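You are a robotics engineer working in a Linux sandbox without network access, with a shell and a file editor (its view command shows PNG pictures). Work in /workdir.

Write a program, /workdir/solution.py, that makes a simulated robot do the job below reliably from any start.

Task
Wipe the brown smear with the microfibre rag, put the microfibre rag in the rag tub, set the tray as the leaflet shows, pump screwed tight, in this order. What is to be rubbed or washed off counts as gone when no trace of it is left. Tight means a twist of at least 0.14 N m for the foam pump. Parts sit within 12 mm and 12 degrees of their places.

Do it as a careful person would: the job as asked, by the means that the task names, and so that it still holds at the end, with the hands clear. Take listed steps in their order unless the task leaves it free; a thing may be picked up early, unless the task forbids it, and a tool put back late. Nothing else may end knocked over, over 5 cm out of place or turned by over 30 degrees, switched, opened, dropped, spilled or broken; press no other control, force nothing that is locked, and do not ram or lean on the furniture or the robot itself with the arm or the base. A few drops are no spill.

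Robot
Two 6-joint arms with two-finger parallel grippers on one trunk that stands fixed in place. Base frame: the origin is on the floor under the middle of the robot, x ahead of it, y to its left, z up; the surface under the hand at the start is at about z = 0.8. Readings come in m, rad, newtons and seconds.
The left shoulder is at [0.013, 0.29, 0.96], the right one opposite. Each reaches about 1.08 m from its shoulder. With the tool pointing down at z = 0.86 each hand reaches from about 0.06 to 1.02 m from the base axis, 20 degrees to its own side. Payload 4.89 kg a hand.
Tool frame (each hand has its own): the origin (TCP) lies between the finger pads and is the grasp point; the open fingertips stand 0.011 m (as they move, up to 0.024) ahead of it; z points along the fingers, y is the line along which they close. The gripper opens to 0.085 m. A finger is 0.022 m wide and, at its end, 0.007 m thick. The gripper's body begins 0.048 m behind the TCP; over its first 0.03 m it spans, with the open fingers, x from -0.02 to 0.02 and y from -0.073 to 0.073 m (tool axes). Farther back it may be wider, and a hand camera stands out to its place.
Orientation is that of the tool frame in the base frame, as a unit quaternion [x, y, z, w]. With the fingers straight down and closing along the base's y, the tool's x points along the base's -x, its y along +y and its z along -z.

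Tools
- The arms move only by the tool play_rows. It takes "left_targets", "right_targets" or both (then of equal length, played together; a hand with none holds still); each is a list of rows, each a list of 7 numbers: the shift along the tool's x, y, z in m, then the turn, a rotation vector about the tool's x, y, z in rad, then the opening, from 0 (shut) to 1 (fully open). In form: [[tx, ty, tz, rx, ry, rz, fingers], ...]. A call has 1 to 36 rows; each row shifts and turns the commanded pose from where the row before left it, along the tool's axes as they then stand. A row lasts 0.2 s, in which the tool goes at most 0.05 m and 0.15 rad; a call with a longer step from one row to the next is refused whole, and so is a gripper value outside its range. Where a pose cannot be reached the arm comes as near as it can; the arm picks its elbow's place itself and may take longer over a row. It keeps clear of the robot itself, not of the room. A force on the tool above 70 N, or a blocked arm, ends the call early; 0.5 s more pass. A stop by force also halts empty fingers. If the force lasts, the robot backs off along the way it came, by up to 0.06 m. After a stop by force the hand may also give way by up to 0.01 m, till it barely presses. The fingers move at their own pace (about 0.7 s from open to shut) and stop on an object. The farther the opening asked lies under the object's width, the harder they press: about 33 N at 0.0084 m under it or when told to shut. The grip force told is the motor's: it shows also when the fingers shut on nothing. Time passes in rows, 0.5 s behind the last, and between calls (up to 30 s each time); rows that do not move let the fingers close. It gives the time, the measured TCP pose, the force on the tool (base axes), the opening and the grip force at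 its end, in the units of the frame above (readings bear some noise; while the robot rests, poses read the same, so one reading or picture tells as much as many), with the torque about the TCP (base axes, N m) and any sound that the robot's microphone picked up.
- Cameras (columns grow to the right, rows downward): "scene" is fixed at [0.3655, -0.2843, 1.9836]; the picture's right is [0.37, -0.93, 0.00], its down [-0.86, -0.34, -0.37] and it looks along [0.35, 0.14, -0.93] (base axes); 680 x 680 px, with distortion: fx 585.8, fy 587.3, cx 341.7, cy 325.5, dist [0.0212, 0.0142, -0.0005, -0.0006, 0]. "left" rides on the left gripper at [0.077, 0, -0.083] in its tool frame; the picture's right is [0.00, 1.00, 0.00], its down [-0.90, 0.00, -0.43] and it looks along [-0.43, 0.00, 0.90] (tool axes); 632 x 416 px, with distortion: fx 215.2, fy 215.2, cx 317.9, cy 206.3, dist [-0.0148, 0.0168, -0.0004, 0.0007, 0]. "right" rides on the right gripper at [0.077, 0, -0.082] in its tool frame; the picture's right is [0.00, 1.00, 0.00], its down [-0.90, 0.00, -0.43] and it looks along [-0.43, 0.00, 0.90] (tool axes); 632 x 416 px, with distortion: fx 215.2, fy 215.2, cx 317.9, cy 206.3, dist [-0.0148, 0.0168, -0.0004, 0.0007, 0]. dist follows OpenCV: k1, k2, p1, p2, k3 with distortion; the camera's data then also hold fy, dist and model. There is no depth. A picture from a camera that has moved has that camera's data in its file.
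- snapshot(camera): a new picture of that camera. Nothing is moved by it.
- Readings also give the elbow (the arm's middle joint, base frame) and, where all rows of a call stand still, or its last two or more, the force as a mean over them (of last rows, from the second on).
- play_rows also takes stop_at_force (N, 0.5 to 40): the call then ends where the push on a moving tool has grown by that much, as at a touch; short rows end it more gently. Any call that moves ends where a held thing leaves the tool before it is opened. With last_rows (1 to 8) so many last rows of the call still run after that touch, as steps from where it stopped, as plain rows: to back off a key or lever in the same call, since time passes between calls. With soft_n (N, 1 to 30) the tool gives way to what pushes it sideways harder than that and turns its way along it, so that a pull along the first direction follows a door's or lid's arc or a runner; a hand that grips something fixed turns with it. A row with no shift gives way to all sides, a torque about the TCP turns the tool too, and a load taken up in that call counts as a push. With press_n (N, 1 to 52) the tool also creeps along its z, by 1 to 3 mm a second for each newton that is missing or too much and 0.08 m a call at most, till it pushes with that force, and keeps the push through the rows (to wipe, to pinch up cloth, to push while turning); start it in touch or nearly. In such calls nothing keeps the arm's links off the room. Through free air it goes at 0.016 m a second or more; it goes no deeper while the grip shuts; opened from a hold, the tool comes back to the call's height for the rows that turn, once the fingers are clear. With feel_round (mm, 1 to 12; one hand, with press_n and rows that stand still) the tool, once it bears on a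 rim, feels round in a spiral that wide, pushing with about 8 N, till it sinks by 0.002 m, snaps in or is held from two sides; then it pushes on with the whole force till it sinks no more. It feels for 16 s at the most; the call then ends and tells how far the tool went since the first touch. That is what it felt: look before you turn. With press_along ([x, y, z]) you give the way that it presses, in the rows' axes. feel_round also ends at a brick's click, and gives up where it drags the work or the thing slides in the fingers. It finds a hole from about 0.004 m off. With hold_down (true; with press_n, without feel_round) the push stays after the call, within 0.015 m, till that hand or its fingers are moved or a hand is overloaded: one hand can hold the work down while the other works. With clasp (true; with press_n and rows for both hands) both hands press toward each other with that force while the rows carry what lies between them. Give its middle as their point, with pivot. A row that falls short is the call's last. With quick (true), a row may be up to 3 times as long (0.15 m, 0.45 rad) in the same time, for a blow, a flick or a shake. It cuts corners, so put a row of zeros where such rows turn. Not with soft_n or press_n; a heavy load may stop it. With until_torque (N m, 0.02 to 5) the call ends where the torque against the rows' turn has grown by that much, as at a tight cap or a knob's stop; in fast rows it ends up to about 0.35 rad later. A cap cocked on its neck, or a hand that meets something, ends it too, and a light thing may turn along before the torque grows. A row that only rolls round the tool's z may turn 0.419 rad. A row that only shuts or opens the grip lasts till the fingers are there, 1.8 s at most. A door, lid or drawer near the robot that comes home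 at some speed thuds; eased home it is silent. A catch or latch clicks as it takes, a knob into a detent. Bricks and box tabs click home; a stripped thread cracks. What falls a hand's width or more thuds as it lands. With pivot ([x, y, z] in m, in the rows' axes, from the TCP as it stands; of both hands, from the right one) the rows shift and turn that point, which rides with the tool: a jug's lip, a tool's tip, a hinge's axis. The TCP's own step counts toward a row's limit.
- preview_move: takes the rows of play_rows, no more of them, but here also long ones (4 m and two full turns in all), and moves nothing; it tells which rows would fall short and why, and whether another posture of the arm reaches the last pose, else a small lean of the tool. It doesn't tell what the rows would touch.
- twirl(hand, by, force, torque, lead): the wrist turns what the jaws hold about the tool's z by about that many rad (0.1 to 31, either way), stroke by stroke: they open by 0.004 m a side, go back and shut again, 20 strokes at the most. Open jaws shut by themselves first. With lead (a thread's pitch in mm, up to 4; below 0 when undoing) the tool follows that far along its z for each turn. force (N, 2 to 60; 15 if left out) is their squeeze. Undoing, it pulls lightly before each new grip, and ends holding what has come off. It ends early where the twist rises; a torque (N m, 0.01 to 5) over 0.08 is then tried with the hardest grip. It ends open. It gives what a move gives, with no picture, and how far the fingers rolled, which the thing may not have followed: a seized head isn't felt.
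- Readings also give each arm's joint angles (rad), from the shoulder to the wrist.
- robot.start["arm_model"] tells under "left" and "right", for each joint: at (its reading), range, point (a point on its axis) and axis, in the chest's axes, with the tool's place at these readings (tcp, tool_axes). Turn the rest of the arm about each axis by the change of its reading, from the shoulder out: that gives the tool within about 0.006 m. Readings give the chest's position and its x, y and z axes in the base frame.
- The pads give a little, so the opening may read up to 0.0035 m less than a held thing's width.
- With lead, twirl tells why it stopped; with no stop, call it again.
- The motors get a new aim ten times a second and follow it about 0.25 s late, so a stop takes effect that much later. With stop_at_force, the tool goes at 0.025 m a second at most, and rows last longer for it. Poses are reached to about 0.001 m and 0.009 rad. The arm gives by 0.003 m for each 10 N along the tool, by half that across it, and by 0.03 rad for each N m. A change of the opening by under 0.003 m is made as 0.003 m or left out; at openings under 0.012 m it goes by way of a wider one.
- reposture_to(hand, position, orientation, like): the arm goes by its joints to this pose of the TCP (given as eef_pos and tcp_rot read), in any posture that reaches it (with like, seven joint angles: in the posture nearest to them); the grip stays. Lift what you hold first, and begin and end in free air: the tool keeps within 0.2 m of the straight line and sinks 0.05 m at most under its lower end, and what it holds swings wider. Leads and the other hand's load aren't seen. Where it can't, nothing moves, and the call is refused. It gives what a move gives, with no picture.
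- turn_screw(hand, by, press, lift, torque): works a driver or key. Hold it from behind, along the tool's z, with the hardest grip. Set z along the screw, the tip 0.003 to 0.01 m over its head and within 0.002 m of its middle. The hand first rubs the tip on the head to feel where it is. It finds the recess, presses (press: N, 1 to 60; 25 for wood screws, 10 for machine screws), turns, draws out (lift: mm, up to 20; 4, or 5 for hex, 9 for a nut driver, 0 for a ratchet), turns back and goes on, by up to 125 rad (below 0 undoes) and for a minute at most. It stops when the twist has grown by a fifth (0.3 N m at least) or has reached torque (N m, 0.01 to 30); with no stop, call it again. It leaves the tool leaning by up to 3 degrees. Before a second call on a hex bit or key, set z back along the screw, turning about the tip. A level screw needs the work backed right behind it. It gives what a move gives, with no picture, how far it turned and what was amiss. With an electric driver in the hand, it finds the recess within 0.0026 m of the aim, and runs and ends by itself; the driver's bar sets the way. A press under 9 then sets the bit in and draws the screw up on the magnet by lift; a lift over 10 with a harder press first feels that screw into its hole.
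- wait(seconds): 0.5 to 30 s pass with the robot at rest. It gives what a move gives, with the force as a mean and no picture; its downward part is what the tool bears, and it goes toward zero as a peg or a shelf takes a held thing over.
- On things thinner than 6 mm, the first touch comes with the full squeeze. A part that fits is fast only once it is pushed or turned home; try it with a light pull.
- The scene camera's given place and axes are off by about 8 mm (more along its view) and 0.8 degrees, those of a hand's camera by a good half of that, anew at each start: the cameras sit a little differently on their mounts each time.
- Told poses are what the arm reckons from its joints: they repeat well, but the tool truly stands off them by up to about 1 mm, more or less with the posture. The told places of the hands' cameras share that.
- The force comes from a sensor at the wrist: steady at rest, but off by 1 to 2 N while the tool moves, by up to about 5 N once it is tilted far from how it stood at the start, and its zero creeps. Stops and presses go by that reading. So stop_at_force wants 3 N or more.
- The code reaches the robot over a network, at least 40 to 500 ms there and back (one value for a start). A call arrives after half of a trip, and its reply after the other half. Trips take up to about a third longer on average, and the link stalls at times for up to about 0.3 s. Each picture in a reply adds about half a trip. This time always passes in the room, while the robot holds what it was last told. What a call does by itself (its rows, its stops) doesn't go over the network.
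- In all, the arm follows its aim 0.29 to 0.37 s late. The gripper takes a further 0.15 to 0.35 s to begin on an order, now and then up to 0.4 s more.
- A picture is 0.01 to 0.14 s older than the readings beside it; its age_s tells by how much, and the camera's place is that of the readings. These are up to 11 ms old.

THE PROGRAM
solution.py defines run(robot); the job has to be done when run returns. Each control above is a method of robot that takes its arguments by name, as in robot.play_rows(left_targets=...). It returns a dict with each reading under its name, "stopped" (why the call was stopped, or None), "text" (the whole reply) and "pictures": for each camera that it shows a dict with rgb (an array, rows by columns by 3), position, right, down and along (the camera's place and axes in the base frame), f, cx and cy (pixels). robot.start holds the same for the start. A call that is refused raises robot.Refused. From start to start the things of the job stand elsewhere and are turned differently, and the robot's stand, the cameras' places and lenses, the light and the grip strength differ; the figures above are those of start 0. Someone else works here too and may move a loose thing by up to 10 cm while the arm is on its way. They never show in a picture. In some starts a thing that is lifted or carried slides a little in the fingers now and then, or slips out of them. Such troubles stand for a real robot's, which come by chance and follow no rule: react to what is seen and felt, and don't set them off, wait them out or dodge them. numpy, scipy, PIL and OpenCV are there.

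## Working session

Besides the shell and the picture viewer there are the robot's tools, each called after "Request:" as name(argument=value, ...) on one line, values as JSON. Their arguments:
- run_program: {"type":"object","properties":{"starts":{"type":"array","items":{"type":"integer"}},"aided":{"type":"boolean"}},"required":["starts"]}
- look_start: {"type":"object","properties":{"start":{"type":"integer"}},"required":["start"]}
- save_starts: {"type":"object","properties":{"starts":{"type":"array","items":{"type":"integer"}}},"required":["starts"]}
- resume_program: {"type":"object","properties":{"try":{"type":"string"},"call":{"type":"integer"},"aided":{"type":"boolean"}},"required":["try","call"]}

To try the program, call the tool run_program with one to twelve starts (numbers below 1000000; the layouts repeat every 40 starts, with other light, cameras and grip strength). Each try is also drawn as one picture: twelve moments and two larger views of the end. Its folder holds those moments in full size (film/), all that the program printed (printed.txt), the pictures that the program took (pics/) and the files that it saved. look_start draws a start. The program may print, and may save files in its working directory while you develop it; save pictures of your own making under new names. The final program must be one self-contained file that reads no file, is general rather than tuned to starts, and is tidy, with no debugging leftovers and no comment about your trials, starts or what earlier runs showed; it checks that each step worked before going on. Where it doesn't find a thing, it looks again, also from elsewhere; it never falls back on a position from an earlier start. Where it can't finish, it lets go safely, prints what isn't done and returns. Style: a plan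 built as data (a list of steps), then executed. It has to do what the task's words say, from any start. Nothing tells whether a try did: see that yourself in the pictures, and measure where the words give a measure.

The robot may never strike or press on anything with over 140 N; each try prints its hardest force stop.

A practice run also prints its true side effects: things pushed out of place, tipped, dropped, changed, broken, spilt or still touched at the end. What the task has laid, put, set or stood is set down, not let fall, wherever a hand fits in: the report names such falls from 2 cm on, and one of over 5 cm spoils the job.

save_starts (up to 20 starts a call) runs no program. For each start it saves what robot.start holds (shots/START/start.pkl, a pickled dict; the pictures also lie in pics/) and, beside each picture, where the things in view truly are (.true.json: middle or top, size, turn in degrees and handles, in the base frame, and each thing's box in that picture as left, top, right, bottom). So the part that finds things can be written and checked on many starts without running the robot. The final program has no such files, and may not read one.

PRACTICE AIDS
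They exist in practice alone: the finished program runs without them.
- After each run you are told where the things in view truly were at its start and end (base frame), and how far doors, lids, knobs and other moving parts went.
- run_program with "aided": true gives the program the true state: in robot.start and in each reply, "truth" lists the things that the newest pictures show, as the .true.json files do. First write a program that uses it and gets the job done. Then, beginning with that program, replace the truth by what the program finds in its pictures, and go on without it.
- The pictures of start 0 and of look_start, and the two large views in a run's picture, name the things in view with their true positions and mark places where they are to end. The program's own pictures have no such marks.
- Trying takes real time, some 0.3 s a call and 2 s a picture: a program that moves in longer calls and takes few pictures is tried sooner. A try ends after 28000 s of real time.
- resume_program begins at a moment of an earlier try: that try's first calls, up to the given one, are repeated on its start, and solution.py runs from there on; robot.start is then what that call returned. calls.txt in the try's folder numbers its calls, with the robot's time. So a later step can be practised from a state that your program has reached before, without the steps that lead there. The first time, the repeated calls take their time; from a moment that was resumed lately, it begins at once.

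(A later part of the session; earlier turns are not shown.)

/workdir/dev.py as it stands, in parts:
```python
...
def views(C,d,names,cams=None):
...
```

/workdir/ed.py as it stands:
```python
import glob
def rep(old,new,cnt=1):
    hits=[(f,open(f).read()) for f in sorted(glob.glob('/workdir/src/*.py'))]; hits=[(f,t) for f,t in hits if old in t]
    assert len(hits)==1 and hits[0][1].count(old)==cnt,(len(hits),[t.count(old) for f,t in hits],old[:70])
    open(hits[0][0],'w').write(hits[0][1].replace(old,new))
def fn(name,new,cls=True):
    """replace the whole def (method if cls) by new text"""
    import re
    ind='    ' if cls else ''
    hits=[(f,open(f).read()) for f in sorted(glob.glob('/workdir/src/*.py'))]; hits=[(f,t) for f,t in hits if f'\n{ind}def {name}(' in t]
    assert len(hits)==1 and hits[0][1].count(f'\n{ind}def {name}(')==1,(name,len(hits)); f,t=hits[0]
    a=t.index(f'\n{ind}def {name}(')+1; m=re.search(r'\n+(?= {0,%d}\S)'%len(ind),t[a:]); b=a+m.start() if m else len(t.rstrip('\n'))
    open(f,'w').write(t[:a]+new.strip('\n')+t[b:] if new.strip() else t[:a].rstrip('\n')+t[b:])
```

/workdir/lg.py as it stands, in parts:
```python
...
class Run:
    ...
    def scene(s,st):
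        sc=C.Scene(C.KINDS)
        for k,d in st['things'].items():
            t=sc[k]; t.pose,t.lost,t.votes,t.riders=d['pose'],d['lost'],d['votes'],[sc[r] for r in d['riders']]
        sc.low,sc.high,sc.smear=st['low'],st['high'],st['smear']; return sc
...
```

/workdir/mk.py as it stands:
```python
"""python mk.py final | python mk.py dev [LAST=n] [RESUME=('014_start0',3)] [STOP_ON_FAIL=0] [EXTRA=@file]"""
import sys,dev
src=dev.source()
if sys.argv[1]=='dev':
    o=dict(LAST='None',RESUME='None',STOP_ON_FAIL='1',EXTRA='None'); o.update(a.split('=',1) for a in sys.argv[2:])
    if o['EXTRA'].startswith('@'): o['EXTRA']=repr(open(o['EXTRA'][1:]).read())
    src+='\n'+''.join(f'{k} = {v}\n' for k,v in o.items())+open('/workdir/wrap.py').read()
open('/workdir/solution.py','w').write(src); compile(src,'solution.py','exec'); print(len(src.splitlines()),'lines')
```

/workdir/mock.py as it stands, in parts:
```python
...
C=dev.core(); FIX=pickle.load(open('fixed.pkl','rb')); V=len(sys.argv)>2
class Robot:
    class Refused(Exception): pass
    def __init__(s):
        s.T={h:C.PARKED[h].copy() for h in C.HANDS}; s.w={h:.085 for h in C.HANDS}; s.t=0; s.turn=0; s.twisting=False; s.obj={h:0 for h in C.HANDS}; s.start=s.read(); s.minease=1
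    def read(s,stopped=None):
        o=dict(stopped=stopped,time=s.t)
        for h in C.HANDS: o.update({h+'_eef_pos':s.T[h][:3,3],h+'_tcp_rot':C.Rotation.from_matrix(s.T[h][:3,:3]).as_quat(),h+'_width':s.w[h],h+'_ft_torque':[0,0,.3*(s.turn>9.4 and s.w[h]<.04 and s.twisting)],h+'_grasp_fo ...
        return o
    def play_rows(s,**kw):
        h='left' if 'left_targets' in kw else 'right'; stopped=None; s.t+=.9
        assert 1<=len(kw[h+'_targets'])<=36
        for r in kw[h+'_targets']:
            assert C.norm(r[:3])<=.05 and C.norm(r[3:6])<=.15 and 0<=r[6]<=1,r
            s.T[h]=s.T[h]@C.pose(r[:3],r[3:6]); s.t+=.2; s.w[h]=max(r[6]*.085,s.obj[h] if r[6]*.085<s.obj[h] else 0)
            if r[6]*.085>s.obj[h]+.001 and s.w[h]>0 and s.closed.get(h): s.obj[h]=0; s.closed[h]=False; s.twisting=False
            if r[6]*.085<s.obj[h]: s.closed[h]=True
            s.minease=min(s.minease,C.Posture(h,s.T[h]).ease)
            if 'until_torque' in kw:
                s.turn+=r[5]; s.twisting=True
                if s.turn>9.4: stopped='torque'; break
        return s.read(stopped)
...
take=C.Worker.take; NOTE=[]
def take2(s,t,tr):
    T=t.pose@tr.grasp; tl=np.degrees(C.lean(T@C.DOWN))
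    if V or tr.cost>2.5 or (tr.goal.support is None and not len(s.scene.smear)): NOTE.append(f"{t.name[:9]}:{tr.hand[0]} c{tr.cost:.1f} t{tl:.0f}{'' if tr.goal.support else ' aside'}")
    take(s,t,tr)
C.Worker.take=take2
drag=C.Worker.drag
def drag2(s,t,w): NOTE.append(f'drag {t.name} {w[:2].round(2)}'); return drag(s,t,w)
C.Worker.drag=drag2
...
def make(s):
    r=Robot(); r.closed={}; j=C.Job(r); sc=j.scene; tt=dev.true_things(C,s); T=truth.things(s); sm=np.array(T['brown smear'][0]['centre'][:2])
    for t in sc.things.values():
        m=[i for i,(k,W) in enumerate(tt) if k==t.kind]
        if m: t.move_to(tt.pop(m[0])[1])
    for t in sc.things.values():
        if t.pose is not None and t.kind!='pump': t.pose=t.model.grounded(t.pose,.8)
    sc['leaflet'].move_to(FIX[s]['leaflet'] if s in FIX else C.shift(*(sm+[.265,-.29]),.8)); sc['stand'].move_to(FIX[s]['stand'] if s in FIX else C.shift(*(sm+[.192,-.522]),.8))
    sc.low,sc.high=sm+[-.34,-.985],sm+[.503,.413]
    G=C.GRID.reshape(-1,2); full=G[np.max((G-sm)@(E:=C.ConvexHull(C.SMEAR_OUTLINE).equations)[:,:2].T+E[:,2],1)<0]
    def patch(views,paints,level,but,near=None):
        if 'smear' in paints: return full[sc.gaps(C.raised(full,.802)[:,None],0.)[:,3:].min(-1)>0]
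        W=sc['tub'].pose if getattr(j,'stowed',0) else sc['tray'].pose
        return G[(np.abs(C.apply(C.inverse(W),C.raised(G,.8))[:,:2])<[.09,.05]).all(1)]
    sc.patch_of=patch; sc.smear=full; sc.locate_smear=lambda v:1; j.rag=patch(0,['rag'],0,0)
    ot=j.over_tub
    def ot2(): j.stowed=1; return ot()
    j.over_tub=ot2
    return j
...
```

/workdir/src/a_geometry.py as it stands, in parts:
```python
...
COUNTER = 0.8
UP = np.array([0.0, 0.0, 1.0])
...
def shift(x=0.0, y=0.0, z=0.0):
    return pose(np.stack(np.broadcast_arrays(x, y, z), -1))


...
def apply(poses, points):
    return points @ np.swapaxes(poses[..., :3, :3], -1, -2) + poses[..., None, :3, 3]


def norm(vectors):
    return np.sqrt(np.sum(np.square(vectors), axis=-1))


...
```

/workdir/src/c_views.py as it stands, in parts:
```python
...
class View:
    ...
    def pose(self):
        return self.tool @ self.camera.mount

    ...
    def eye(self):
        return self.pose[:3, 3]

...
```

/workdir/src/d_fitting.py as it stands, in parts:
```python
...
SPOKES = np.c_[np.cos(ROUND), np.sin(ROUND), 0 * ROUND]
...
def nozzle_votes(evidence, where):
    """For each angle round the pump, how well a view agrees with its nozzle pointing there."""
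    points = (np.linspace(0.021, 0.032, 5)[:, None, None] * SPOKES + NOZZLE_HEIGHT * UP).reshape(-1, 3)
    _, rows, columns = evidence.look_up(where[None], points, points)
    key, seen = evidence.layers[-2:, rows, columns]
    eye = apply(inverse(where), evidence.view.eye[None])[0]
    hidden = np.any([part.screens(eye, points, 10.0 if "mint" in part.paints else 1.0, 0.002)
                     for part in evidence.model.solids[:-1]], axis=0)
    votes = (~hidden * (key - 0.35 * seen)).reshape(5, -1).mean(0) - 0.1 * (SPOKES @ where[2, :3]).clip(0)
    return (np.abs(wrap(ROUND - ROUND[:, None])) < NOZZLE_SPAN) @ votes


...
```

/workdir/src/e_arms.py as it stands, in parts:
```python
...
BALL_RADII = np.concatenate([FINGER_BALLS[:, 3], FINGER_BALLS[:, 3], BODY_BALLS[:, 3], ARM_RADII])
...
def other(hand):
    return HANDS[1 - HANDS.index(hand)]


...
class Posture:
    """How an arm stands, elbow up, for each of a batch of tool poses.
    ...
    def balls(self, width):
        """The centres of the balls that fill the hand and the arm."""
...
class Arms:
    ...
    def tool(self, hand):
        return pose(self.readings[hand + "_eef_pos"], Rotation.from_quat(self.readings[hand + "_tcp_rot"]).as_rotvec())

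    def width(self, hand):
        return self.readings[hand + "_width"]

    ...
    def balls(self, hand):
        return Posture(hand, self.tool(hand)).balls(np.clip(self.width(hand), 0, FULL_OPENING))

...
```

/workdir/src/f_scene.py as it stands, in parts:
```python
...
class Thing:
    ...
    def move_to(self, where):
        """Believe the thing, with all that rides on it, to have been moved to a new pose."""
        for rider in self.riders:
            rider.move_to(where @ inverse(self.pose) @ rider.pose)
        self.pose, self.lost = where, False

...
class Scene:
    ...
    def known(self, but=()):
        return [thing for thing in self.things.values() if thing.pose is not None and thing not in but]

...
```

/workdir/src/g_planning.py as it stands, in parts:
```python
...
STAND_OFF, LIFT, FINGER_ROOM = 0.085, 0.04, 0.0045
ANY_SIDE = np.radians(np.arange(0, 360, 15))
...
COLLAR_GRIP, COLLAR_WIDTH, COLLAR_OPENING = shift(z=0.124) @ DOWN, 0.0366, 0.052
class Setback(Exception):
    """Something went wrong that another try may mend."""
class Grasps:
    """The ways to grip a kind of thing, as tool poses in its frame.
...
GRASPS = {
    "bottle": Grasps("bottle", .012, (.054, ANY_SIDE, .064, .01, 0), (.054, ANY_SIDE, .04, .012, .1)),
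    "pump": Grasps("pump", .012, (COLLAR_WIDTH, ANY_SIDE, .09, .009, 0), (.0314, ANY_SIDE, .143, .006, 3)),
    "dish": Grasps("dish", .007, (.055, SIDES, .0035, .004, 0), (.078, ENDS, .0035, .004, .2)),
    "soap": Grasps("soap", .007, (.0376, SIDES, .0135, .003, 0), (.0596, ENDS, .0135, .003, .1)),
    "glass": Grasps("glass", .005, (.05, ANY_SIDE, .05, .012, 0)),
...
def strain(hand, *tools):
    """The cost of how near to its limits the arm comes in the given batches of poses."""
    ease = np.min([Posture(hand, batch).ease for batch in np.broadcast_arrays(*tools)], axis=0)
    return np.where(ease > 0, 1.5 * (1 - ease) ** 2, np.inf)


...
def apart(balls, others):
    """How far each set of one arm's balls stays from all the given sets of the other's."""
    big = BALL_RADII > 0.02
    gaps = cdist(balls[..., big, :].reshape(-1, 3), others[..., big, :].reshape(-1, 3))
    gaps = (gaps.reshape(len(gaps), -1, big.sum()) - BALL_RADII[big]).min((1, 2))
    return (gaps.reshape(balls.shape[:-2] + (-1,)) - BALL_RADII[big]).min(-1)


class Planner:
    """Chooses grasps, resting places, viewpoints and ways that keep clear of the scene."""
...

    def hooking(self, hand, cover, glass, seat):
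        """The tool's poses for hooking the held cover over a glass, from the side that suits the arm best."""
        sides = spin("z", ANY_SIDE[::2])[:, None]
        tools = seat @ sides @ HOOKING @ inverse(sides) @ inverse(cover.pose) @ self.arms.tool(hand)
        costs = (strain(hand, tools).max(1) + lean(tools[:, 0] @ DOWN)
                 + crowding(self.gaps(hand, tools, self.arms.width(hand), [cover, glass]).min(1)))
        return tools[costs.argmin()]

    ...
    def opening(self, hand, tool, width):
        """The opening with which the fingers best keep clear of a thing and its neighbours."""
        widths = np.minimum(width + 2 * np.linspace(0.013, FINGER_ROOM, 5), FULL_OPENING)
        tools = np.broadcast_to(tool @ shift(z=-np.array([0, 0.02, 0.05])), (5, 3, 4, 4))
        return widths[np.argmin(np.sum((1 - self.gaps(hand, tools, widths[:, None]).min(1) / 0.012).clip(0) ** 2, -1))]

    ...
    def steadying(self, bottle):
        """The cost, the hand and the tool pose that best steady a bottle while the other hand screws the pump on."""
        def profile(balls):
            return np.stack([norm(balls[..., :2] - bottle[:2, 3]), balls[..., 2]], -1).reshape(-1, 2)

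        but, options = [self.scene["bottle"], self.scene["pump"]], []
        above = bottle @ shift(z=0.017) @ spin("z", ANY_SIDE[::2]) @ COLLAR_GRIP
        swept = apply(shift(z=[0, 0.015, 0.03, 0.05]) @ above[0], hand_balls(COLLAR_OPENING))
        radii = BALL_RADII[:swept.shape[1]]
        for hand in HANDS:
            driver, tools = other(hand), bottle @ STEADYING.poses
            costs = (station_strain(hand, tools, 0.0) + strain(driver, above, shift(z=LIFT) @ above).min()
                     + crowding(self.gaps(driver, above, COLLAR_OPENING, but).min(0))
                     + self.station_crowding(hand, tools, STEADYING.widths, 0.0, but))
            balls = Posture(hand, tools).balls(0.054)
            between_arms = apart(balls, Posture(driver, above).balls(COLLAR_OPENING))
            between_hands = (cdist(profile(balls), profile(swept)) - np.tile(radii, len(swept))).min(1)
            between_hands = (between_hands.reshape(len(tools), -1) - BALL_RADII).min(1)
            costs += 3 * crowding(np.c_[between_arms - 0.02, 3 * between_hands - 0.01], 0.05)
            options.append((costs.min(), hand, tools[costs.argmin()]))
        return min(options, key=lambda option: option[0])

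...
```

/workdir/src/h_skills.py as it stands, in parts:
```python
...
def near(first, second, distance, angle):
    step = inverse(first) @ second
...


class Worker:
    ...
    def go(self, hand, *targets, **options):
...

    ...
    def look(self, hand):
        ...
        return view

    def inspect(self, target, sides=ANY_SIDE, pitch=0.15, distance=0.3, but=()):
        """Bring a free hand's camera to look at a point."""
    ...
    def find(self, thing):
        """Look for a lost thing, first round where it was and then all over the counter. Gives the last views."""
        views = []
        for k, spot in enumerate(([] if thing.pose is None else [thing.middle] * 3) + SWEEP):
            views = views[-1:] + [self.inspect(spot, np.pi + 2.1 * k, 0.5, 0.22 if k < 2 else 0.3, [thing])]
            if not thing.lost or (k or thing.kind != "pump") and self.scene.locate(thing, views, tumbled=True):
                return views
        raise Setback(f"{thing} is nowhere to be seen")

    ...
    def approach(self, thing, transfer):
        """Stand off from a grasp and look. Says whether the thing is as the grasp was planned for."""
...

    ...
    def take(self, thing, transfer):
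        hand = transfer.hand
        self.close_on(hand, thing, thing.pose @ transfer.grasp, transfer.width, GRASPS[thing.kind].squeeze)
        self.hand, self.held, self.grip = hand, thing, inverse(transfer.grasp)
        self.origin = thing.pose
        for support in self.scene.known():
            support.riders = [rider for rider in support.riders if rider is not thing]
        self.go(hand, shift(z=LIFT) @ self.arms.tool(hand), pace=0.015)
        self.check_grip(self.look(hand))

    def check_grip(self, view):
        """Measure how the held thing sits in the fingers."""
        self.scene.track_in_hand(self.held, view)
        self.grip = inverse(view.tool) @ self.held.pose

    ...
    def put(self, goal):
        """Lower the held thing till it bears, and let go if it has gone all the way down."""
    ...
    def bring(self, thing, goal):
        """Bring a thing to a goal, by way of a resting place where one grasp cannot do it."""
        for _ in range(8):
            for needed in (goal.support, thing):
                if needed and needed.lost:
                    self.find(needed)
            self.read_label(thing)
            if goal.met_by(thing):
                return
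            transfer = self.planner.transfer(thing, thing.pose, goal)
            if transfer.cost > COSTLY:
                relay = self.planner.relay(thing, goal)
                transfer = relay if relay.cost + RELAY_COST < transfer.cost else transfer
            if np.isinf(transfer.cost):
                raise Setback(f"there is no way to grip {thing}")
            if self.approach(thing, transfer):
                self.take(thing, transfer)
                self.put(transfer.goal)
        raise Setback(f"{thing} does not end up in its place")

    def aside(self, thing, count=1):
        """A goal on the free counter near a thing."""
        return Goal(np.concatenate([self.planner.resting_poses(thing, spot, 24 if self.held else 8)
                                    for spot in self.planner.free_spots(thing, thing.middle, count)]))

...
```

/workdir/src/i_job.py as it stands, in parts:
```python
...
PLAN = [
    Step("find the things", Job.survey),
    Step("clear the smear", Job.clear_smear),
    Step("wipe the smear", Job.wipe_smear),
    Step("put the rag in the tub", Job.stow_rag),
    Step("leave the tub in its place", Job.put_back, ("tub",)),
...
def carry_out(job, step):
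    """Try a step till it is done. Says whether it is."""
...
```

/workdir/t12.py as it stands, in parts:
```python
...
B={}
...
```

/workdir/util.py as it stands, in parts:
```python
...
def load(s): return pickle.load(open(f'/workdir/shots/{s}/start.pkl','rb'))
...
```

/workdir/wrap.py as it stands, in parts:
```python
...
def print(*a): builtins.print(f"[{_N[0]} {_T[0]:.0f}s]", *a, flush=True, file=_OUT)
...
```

```bash
cd /workdir && python - <<'EOF'
from ed import *
rep('''    votes = (~hidden * (key - 0.35 * seen)).reshape(5, -1).mean(0) - 0.1 * (SPOKES @ where[2, :3]).clip(0)
''','''    sunken = apply(where, points)[:, 2] < COUNTER - 0.002
    votes = (~hidden * (key - 0.35 * seen) - 2 * sunken).reshape(5, -1).mean(0) - 0.1 * (SPOKES @ where[2, :3]).clip(0)
''')
EOF
OMP_NUM_THREADS=1 python t12.py | cut -c1-10,95-
python - <<'EOF'
t=open('/workdir/mock.py').read()
t=t.replace("""    sc.low,sc.high=sm+[-.34,-.985],sm+[.503,.413]
""","""    sc.low,sc.high=sm+[-.34,-.985],sm+[.503,.413]
    if s in BEL:
        for k in ('pump','stand','leaflet'): sc[k].move_to(BEL[s]['poses'][k])
""").replace("class Robot:","BEL=pickle.load(open('beliefs.pkl','rb'))\nclass Robot:",1)
open('/workdir/mock.py','w').write(t)
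EOF
OMP_NUM_THREADS=1 python t7.py '[2,12,17,21,22,26,27,32,39]' | cut -c1-220
```

```text
2 (True, a 39d lean91/90 True 0.0,0.8,0.8 27d lean91/90 noz [ 0.809 -0.366 -0.46 ]
6 (True, aean79/78 True -0.7,-0.2,0.9 1d lean78/78 noz [-0.154 -0.148 -0.977]
12 (True, 1 10d lean5/0 True 1.6,0.2,-0.9 9d lean4/0 noz [ 0.575 -0.816  0.064]
17 (True, .6 171d lean96/96 True 1.4,0.0,0.4 170d lean96/96 noz [-0.25  -0.624  0.741]
21 (True, 41d lean94/93 True -0.0,0.8,1.1 41d lean92/93 noz [-0.998  0.063 -0.03 ]
22 (True, 9 170d lean96/99 True 4.2,3.5,-9.3 167d lean96/99 noz [ 0.554  0.44  -0.707]
26 (True, 5 61d lean83/83 True -1.2,-0.7,2.6 62d lean83/83 noz [-0.804 -0.375 -0.462]
27 (True, 165d lean102/93 True 0.1,4.5,0.2 175d lean95/93 noz [-0.7    0.083  0.71 ]
32 (True, 7 166d lean94/93 True -2.1,0.5,0.9 165d lean93/93 noz [-0.858 -0.446 -0.255]
39 (True,  177d lean90/93 True 1.2,-0.6,2.6 177d lean92/93 noz [-0.288  0.351  0.891]
== 2 [ 0.758 -0.492  0.82 ] axis [-0.419 -0.908 -0.013] nozzle [ 0.809 -0.366 -0.46 ] stand [ 0.776 -0.363  0.851] leaflet [ 0.882 -0.116  0.801] True
collar9  n144 best -1.8 strain 0.1 z [-0.027 -0.165 -0.986] x [-0.421 -0.893  0.161] {'dish': -1.8}
collar4  n146 best 3.1 strain 0.1 z [-0.027 -0.165 -0.986] x [-0.421 -0.893  0.161] {'dish': 3.1}
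head6    n92 best 11.9 strain 0.3 z [-0.099 -0.318 -0.943] x [-0.41  -0.851  0.329] {'dish': 11.9}
head3    n98 best 14.9 strain 0.1 z [ 0.119  0.15  -0.981] x [0.404 0.895 0.186] {}
neck     n64 best 5.8 strain 0.2 z [-0.114  0.257 -0.96 ] x [0.445 0.877 0.182] {'dish': 5.8}
body     n48 best 7.4 strain 0.2 z [ 0.28  -0.116 -0.953] x [-0.419 -0.908 -0.013] {'dish': 7.4}
== 12 [ 0.794 -0.252  0.892] axis [-0.002  0.077  0.997] nozzle [ 0.575 -0.816  0.064] stand [ 0.769 -0.284  0.851] leaflet [ 0.855 -0.044  0.801] True
collar9  n126 best 10.5 strain 0.9 z [ 0.324  0.643 -0.693] x [0.269 0.64  0.72 ] {'stand': 10.5}
collar4  n130 best 14.7 strain 2.0 z [-0.109 -0.69  -0.715] x [-0.134 -0.703  0.699] {}
head6    n136 best 40.0 strain 0.0 z [ 0.002 -0.077 -0.997] x [ 0.575 -0.816  0.064] {}
head3    n137 best 40.0 strain 0.0 z [ 0.002 -0.077 -0.997] x [ 0.575 -0.816  0.064] {}
neck     n9 best 19.4 strain 2.3 z [ 0.806  0.551 -0.215] x [-0.14  -0.175 -0.975] {}
== 17 [ 0.695 -0.367  0.83 ] axis [-0.961  0.256 -0.109] nozzle [-0.25  -0.624  0.741] stand [ 0.71  -0.375  0.851] leaflet [ 0.851 -0.156  0.801] True
collar9  n120 best 2.5 strain 1.2 z [ 0.687 -0.227 -0.69 ] x [-0.677  0.144 -0.721] {'counter': 8.3, 'tray': 3.1, 'stand': 2.5, 'blue m': 4.2, 'pink m': 6.3}
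collar4  n125 best 4.8 strain 0.9 z [ 0.559 -0.198 -0.805] x [-0.786  0.181 -0.591] {'stand': 4.8, 'blue m': 10.7}
head6    n57 best 1.9 strain 1.2 z [ 0.737 -0.034 -0.675] x [-0.636  0.306 -0.709] {'counter': 1.9, 'tray': 8.2, 'blue m': 5.4, 'pink m': 8.0}
head3    n59 best 3.8 strain 1.2 z [ 0.737 -0.034 -0.675] x [-0.636  0.306 -0.709] {'counter': 3.8, 'tray': 7.7, 'blue m': 7.4, 'pink m': 11.7}
neck     n72 best 12.7 strain 0.1 z [ 0.091 -0.081 -0.993] x [-0.961  0.256 -0.109] {}
body     n58 best -9.6 strain 1.4 z [-0.346 -0.817 -0.461] x [ 0.914 -0.404  0.029] {'counter': -4.6, 'tray': -9.4, 'stand': -9.6, 'bottle': 7.1}
== 21 [ 0.807 -0.328  0.82 ] axis [ 0.065  0.997 -0.04 ] nozzle [-0.998  0.063 -0.03 ] stand [ 0.773 -0.334  0.851] leaflet [ 0.858 -0.118  0.801] True
collar9  n100 best -5.3 strain 0.5 z [-0.009 -0.535 -0.845] x [-0.069 -0.842  0.534] {'counter': 6.9, 'leafle': 9.2, 'stand': -5.3}
collar4  n104 best -3.8 strain 0.8 z [ 0.176 -0.685 -0.707] x [-0.232 -0.727  0.646] {'counter': 4.2, 'stand': -3.8}
head6    n16 best -35.8 strain 2.0 z [ 0.631 -0.699 -0.337] x [-0.613 -0.715  0.335] {'counter': -28.8, 'tray': -35.8, 'bottle': -28.2}
head3    n16 best -33.0 strain 2.1 z [ 0.631 -0.699 -0.337] x [-0.613 -0.715  0.335] {'counter': -27.4, 'tray': -33.0, 'bottle': -28.9}
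neck     n48 best 12.2 strain 0.2 z [ 0.015 -0.215 -0.977] x [-0.068 -0.975  0.213] {}
body     n42 best -12.7 strain 0.3 z [-0.196  0.318 -0.928] x [0.14  0.945 0.295] {'counter': 10.8, 'stand': -12.7}
== 22 [ 0.814 -0.314  0.826] axis [-0.695  0.712 -0.101] nozzle [ 0.554  0.44  -0.707] stand [ 0.808 -0.312  0.851] leaflet [ 0.936 -0.126  0.801] True
collar9  n141 best -5.3 strain 1.5 z [ 0.34  -0.812 -0.475] x [ 0.676 -0.14   0.723] {'counter': 5.0, 'stand': -5.3, 'pink m': 1.3}
collar4  n141 best -4.9 strain 1.2 z [ 0.827  0.025 -0.561] x [ 0.325 -0.837  0.441] {'counter': 4.0, 'stand': -4.9}
head6    n115 best 17.4 strain 0.1 z [ 0.068 -0.076 -0.995] x [-0.695  0.712 -0.101] {}
head3    n121 best 20.1 strain 0.1 z [ 0.068 -0.076 -0.995] x [-0.695  0.712 -0.101] {}
neck     n55 best 13.6 strain 0.3 z [ 0.367 -0.018 -0.93 ] x [ 0.641 -0.72   0.267] {}
body     n37 best -14.2 strain 0.2 z [-0.174  0.172 -0.97 ] x [-0.676  0.695  0.245] {'stand': -14.2}
== 26 [ 0.769 -0.33   0.815] axis [ 0.358 -0.925  0.128] nozzle [-0.804 -0.375 -0.462] stand [ 0.874 -0.286  0.851] leaflet [ 0.959 -0.03   0.801] False
collar9  n116 best 7.3 strain 0.3 z [-0.171  0.347 -0.922] x [-0.315  0.868  0.385] {'counter': 9.8, 'dish': 7.3}
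collar4  n113 best 6.8 strain 0.5 z [-0.223  0.493 -0.841] x [-0.28   0.794  0.539] {'dish': 6.8}
head6    n24 best 9.8 strain 0.1 z [ 0.009 -0.133 -0.991] x [ 0.358 -0.925  0.128] {'dish': 9.8}
head3    n30 best 12.8 strain 0.1 z [ 0.009 -0.133 -0.991] x [ 0.358 -0.925  0.128] {}
neck     n52 best 7.1 strain 0.0 z [-0.053  0.03  -0.998] x [-0.354  0.934  0.046] {'dish': 7.1}
body     n46 best 11.2 strain 0.4 z [ 0.131 -0.441 -0.888] x [ 0.333 -0.824  0.459] {'counter': 11.2}
== 27 [ 0.797 -0.382  0.826] axis [ 0.039  0.996 -0.079] nozzle [-0.7    0.083  0.71 ] stand [ 0.773 -0.435  0.851] leaflet [ 0.846 -0.219  0.801] True
collar9  n94 best 9.3 strain 0.1 z [-0.01  -0.078 -0.997] x [ 0.039  0.996 -0.079] {'counter': 9.3}
collar4  n100 best 14.1 strain 0.1 z [-0.01  -0.078 -0.997] x [ 0.039  0.996 -0.079] {}
head6    n58 best -0.8 strain 0.9 z [ 0.166 -0.706 -0.688] x [-0.19  -0.708  0.68 ] {'counter': -0.8}
head3    n58 best 1.2 strain 0.9 z [ 0.166 -0.706 -0.688] x [-0.19  -0.708  0.68 ] {'counter': 1.2}
neck     n48 best 11.4 strain 0.1 z [-0.01  -0.078 -0.997] x [ 0.039  0.996 -0.079] {'counter': 11.4}
body     n42 best 3.0 strain 0.1 z [-0.01  -0.078 -0.997] x [-0.039 -0.996  0.079] {'stand': 3.0}
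== 32 [ 0.867 -0.327  0.818] axis [ 0.471 -0.881 -0.046] nozzle [-0.858 -0.446 -0.255] stand [ 0.923 -0.284  0.851] leaflet [ 0.983 -0.043  0.801] True
collar9  n76 best 7.3 strain 1.4 z [-0.185  0.338 -0.923] x [-0.434  0.814  0.385] {'counter': 7.6, 'stand': 7.3}
collar4  n77 best 10.1 strain 1.6 z [-0.185  0.338 -0.923] x [-0.434  0.814  0.385] {'stand': 10.1}
head6    n2 best -7.3 strain 1.0 z [-0.076 -0.381 -0.922] x [ 0.529 -0.799  0.286] {'counter': 3.3, 'stand': -7.3, 'block': 2.6}
head3    n2 best -5.2 strain 1.1 z [-0.076 -0.381 -0.922] x [ 0.529 -0.799  0.286] {'counter': 6.0, 'stand': -5.2, 'block': 2.7}
neck     n42 best 13.0 strain 0.0 z [-0.025  0.039 -0.999] x [-0.471  0.881  0.046] {}
body     n40 best 7.0 strain 0.5 z [ 0.495  0.113 -0.862] x [ 0.391 -0.914  0.105] {'counter': 7.0, 'stand': 7.2}
== 39 [ 0.723 -0.347  0.829] axis [-0.813 -0.582 -0.033] nozzle [-0.288  0.351  0.891] stand [ 0.872 -0.335  0.851] leaflet [ 0.946 -0.113  0.801] True
collar9  n139 best -1.3 strain 0.5 z [-0.295  0.46  -0.838] x [0.813 0.582 0.033] {'counter': -1.3, 'block': 0.4, 'dish': 2.6}
collar4  n145 best 2.8 strain 0.5 z [-0.295  0.46  -0.838] x [0.813 0.582 0.033] {'counter': 2.8, 'block': 4.5, 'dish': 5.5}
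head6    n76 best -5.0 strain 0.8 z [ 0.519  0.422 -0.743] x [0.625 0.405 0.667] {'counter': 7.8, 'block': -5.0, 'dish': 1.2}
head3    n76 best -2.5 strain 1.0 z [ 0.62   0.486 -0.616] x [0.525 0.326 0.786] {'counter': 9.1, 'block': -2.5, 'dish': 3.3}
neck     n65 best -2.1 strain 0.5 z [-0.295  0.46  -0.838] x [0.813 0.582 0.033] {'counter': 4.9, 'block': 0.8, 'dish': -2.1}
body     n51 best 4.5 strain 0.9 z [-0.415  0.618 -0.668] x [-0.813 -0.582 -0.033] {'counter': 4.5, 'block': 7.2}
```

```bash
cd /workdir && ls runs/019_start0 | head -20; cat runs/019_start0/printed.txt | tail -5
```

```text
calls.txt
film
film.png
log.pkl
out.txt
pics
printed.txt
solution.py
```

```bash
cd /workdir && python - <<'EOF'
from ed import *
rep('''    "pump": Grasps("pump", .012, (COLLAR_WIDTH, ANY_SIDE, .09, .009, 0), (.0314, ANY_SIDE, .143, .006, 3)),
''','''    "pump": Grasps("pump", .012, (COLLAR_WIDTH, ANY_SIDE, .09, .009, 0), (COLLAR_WIDTH, ANY_SIDE, .093, .005, .8),
                   (.023, ANY_SIDE, .127, .006, 2.5), (.0314, ANY_SIDE, .143, .006, 3)),
''')
rep("[:, 2] < COUNTER - 0.002\n","[:, 2] < COUNTER + 0.001\n")
rep('''    gaps = (gaps.reshape(len(gaps), -1, big.sum()) - BALL_RADII[big]).min((1, 2))
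    return (gaps.reshape(balls.shape[:-2] + (-1,)) - BALL_RADII[big]).min(-1)
''','''    gaps = (gaps - np.resize(BALL_RADII[big], gaps.shape[1])).min(1)
    return (gaps.reshape(balls[..., big, 0].shape) - BALL_RADII[big]).min(-1)
''')
rep('''    def hooking(self''','''    def way_out(self, hand, thing):
        """The shift that draws a lifted thing out from under what overhangs it. Mostly none is needed."""
        shares = np.linspace(0, 1, 13)[:, None]
        if self.scene.gaps(apply(pose(0.06 * shares * UP) @ thing.pose, thing.model.shell), 0.0, [thing]).min() > 0.002:
            return np.eye(4)
        draws = np.multiply.outer([0, 0.06, 0.09, 0.12], SPOKES[::2]).reshape(-1, 1, 3)
        moves = pose(np.concatenate([draws * shares, draws + 0.06 * shares * UP], 1))
        tools = moves @ self.arms.tool(hand)
        gaps = np.concatenate([self.scene.gaps(apply(moves @ thing.pose, thing.model.shell), 0.0, [thing]),
                               self.gaps(hand, tools, self.arms.width(hand), [thing])], -1)
        costs = np.sum((1 - gaps / 0.012).clip(0) ** 4, (1, 2)) + strain(hand, tools).max(1) + norm(draws[:, 0])
        return pose(draws[costs.argmin(), 0])

    def hooking(self''')
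rep('''        self.check_grip(self.look(hand))

    def check_grip''','''        self.check_grip(self.look(hand))
        drawn = self.planner.way_out(hand, thing) @ self.arms.tool(hand)
        if not near(drawn, self.arms.tool(hand), 0.002, 0.02):
            self.go(hand, drawn, pace=0.01)

    def check_grip''')
rep('''            views = views[-1:] + [self.inspect(spot, np.pi + 2.1 * k, 0.5, 0.22 if k < 2 else 0.3, [thing])]
            if not thing.lost or (k or thing.kind != "pump") and''','''            views = views[-2:] + [self.inspect(spot, np.pi + 2.1 * k, 0.5, 0.22 if k < 3 else 0.3, [thing])]
            if not thing.lost or (k > 1 or thing.kind != "pump") and''')
rep('''            if np.isinf(transfer.cost):
                raise Setback(f"there is no way to grip {thing}")
            if self.approach(thing, transfer):
                self.take(thing, transfer)
                self.put(transfer.goal)
''','''            mover, transfer = (thing, transfer) if np.isfinite(transfer.cost) else self.obstacle_to(thing)
            if self.approach(mover, transfer):
                self.take(mover, transfer)
                self.put(transfer.goal)
''')
rep('''    def aside(self''','''    def obstacle_to(self, thing):
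        """The nearest loose neighbour of a thing that cannot be gripped, and a transfer that puts it aside."""
        seated = [rider for support in self.scene.known() for rider in support.riders]
        for neighbour in sorted(self.scene.known([thing, *seated]), key=lambda rival: norm(rival.middle - thing.middle)):
            if neighbour.kind in GRASPS and norm(neighbour.middle - thing.middle) < 0.12:
                transfer = self.planner.transfer(neighbour, neighbour.pose, self.aside(neighbour, 2))
                if np.isfinite(transfer.cost):
                    return neighbour, transfer
        raise Setback(f"there is no way to grip {thing}")

    def aside(self''')
t=open('/workdir/mock.py').read()
t=t.replace("    take(s,t,tr)\n","    take(s,t,tr)\n    d=(s.arms.tool(tr.hand)-T)[:2,3]\n    if t.kind=='pump': NOTE.append(f'pump w{tr.width} c{tr.cost:.1f} t{tl:.0f} out{d.round(2)}')\n")
open('/workdir/mock.py','w').write(t)
EOF
(OMP_NUM_THREADS=1 python mock.py '[2,6,12,17,21]' > m0.txt & OMP_NUM_THREADS=1 python mock.py '[22,26,27,32,39]' > m1.txt; wait); cat m0.txt m1.txt | cut -c1-600
```

```text
2 597s cpu 18 ease -0.1 pump:r c6.1 t21; pump w0.0314 c6.1 t21 out[-0. -0.]
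6 683s cpu 16 ease 0.4 drag tub [0.   0.04]; drag tub [-0.   -0.04]; pump w0.0366 c1.7 t48 out[0. 0.]; bottle:l c2.5 t40
12 565s cpu 12 ease 0.2 pump w0.0366 c1.4 t34 out[-0.  0.]
17 580s cpu 18 ease 0.5 pump:r c3.9 t26; pump w0.0366 c3.9 t26 out[-0.12  0.  ]; dish:r c2.6 t50
21 593s cpu 17 ease 0.1 drag tub [0.02 0.03]; drag tub [-0.02 -0.03]; pump:r c5.4 t12; pump w0.023 c5.4 t12 out[ 0. -0.]
22 593s cpu 21 ease 0.6 pump:r c5.3 t36; pump w0.0314 c5.3 t36 out[-0.09  0.08]
26 220s cpu 9 ease 0.5 pump:r c2.6 t33; pump w0.0366 c2.6 t33 out[ 0. -0.]; setback (screw the pump tight): no free way for the right hand
27 603s cpu 13 ease 0.7 pump w0.0366 c2.4 t25 out[ 0. -0.]
32 652s cpu 15 ease -0.1 pump:r c3.2 t36; pump w0.0366 c3.2 t36 out[ 0. -0.]; soap:r c2.4 t10 aside
39 632s cpu 18 ease 0.1 pump:r c7.8 t33 aside; pump w0.0366 c7.8 t33 out[0. 0.]; pump w0.0366 c2.1 t43 out[-0. -0.]
```

```bash
cd /workdir && cat > t14.py <<'EOF'
import sys; a=sys.argv[1:]; sys.argv=sys.argv[:1]
from mock import *
np.set_printoptions(precision=3,linewidth=200)
route=C.Planner.route
def r2(s,hand,end,load=C.NO_LOAD,but=()):
    try: return route(s,hand,end,load,but)
    except C.Setback:
        st=s.arms.tool(hand); names=['counter','back','left']+[t.name[:6] for t in s.scene.known(but)]+['arm']
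        print(traceback.format_stack()[-4:-1])
        for T in (st,end):
            p=C.Posture(hand,T); b=p.balls(s.arms.opening[hand]); g=np.r_[s.scene.gaps(b,C.BALL_RADII,but),C.apart(b,s.arms.balls(C.other(hand)))/2]
            print(T[:3,3],T[:3,2],'ease',p.ease,'roll',p.roll,'span',p.span,{n:round(float(x)*1000,1) for n,x in zip(names,g) if x<.02})
        raise
C.Planner.route=r2
for s in eval(a[0]):
    j=make(s); C.TRIES=1
    for st in C.PLAN[1:]:
        if not C.carry_out(j,st): break
    print(NOTE, j.scene['tray'].pose[:3,3], j.scene['bottle'].pose[:3,3])
EOF
OMP_NUM_THREADS=1 python t14.py '[26]'
```

```text
['  File "/workdir/src/i_job.py", line 357, in tighten\n    self.aim_nozzle(hand)\n', '  File "/workdir/src/i_job.py", line 345, in aim_nozzle\n    self.travel(hand, self.collar_grip(hand, 1)[0] @ shift(z=-STAND_OFF))\n', '  File "/workdir/src/h_skills.py", line 57, in travel\n    stopped = self.after_move(self.arms.follow(hand, self.planner.route(hand, end, load, carried)))\n']
[ 0.36 -0.42  1.12] [ 0. -0. -1.] ease 1.0 roll -0.4630362173875872 span 0.43594309630114514 {}
[ 0.842 -0.033  1.034] [ 0.  0. -1.] ease -0.4785851806913044 roll -1.1787694108282607 span 0.8253575554207392 {}
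['pump:r c2.6 t33', 'pump w0.0366 c2.6 t33 out[ 0. -0.]', 'setback (screw the pump tight): no free way for the right hand'] [ 0.758 -0.026  0.8  ] [ 0.842 -0.033  0.804]
```

```bash
cd /workdir && python - <<'EOF'
from ed import *
rep("strain(driver, above, shift(z=LIFT) @ above).min()","strain(driver, above, shift(z=STAND_OFF - 0.01) @ above).min()")
t=open('/workdir/mock.py').read()
t=t.replace("    if t.kind=='pump': NOTE.append(","    if t.kind=='bottle': NOTE.append(f'bottle@{tr.goal.places[0,0,3]:.2f}')\n    if t.kind=='pump' and (tr.cost>2.5 or abs(d).max()>.01): NOTE.append(")
open('/workdir/mock.py','w').write(t)
EOF
(OMP_NUM_THREADS=1 python mock.py 'range(20)' > m0.txt & OMP_NUM_THREADS=1 python mock.py 'range(20,40)' > m1.txt; wait); cat m0.txt m1.txt | sed -e 's/bottle@0.08;\? \?//' -e 's/ cpu [0-9]*//' | cut -c1-260
```

```text
0 613s ease 0.0 
1 609s ease 0.3 pump:r c2.0 t2 aside
2 595s ease -0.0 pump:r c6.1 t21; pump w0.0314 c6.1 t21 out[-0.  0.]
3 635s ease -0.0 drag tray [-0.01 -0.04]; drag tray [-0.01 -0.04]; drag tray [0.02 0.08]; pump:r c2.4 t7 aside
4 598s ease 0.4 
5 606s ease 0.5 
6 685s ease 0.1 drag tub [0.   0.04]; drag tub [-0.   -0.04]; bottle@-0.04; bottle:l c2.5 t40; 
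7 596s ease 0.4 
8 607s ease -0.0 
9 612s ease -0.1 
10 617s ease -0.0 drag tub [-0.    0.04]; drag tub [ 0.   -0.04]; 
11 565s ease -0.0 pump:r c3.3 t15; pump w0.0366 c3.3 t15 out[ 0. -0.]
12 565s ease 0.6 
13 596s ease 0.2 pump:r c2.8 t30; pump w0.0366 c2.8 t30 out[-0.04 -0.04]
14 612s ease 0.3 pump:r c3.1 t16; pump w0.0366 c3.1 t16 out[ 0. -0.]
15 582s ease 0.1 pump w0.0366 c2.2 t43 out[-0.05 -0.11]
16 597s ease -0.1 
17 580s ease 0.5 pump:r c3.9 t26; pump w0.0366 c3.9 t26 out[-0.12 -0.  ]; dish:r c2.6 t50
18 625s ease 0.0 pump:r c2.5 t3 aside
19 595s ease 0.0 pump:r c3.3 t30; pump w0.0366 c3.3 t30 out[-0. -0.]
20 591s ease -0.0 pump:r c2.5 t8; pump w0.0366 c2.5 t8 out[-0. -0.]
21 591s ease 0.0 drag tub [0.02 0.03]; drag tub [-0.02 -0.03]; pump:r c5.4 t12; pump w0.023 c5.4 t12 out[ 0. -0.]
22 593s ease 0.2 pump:r c5.3 t36; pump w0.0314 c5.3 t36 out[-0.09  0.08]
23 644s ease 0.6 orange mi:r c2.8 t50 aside
24 599s ease 0.1 
25 617s ease -0.0 bottle:r c1.5 t30 aside; bottle@0.53; 
26 620s ease -0.0 bottle@0.04; pump:r c2.6 t33; pump w0.0366 c2.6 t33 out[-0.  0.]; 
27 609s ease 0.7 
28 647s ease -0.1 bottle:r c1.3 t20 aside; bottle@0.51; pump:r c3.8 t23; pump w0.0366 c3.8 t23 out[-0. -0.]
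29 642s ease 0.7 drag tub [-0.    0.04]; drag tub [-0.    0.04]; drag tub [ 0.01 -0.08]; 
30 598s ease 0.0 
31 601s ease 0.7 pump w0.0366 c2.5 t43 out[-0.06  0.1 ]
32 651s ease -0.1 bottle@0.04; pump:r c3.2 t36; pump w0.0366 c3.2 t36 out[ 0. -0.]; soap:r c2.4 t10 aside
33 628s ease 0.2 
34 633s ease -0.1 pump:r c2.7 t22 aside; pump w0.0366 c2.7 t22 out[0. 0.]
35 619s ease 0.4 dish:r c1.4 t10 aside
36 563s ease -0.1 pump:r c2.5 t16; pump w0.0366 c2.5 t16 out[ 0. -0.]
37 626s ease 0.1 bottle:r c1.6 t30 aside; bottle@0.46; 
38 603s ease 0.4 
39 632s ease 0.2 pump:r c7.8 t33 aside; pump w0.0366 c7.8 t33 out[0. 0.]
```

```bash
cd /workdir && python mk.py dev STOP_ON_FAIL=0
```

```text
2202 lines
```

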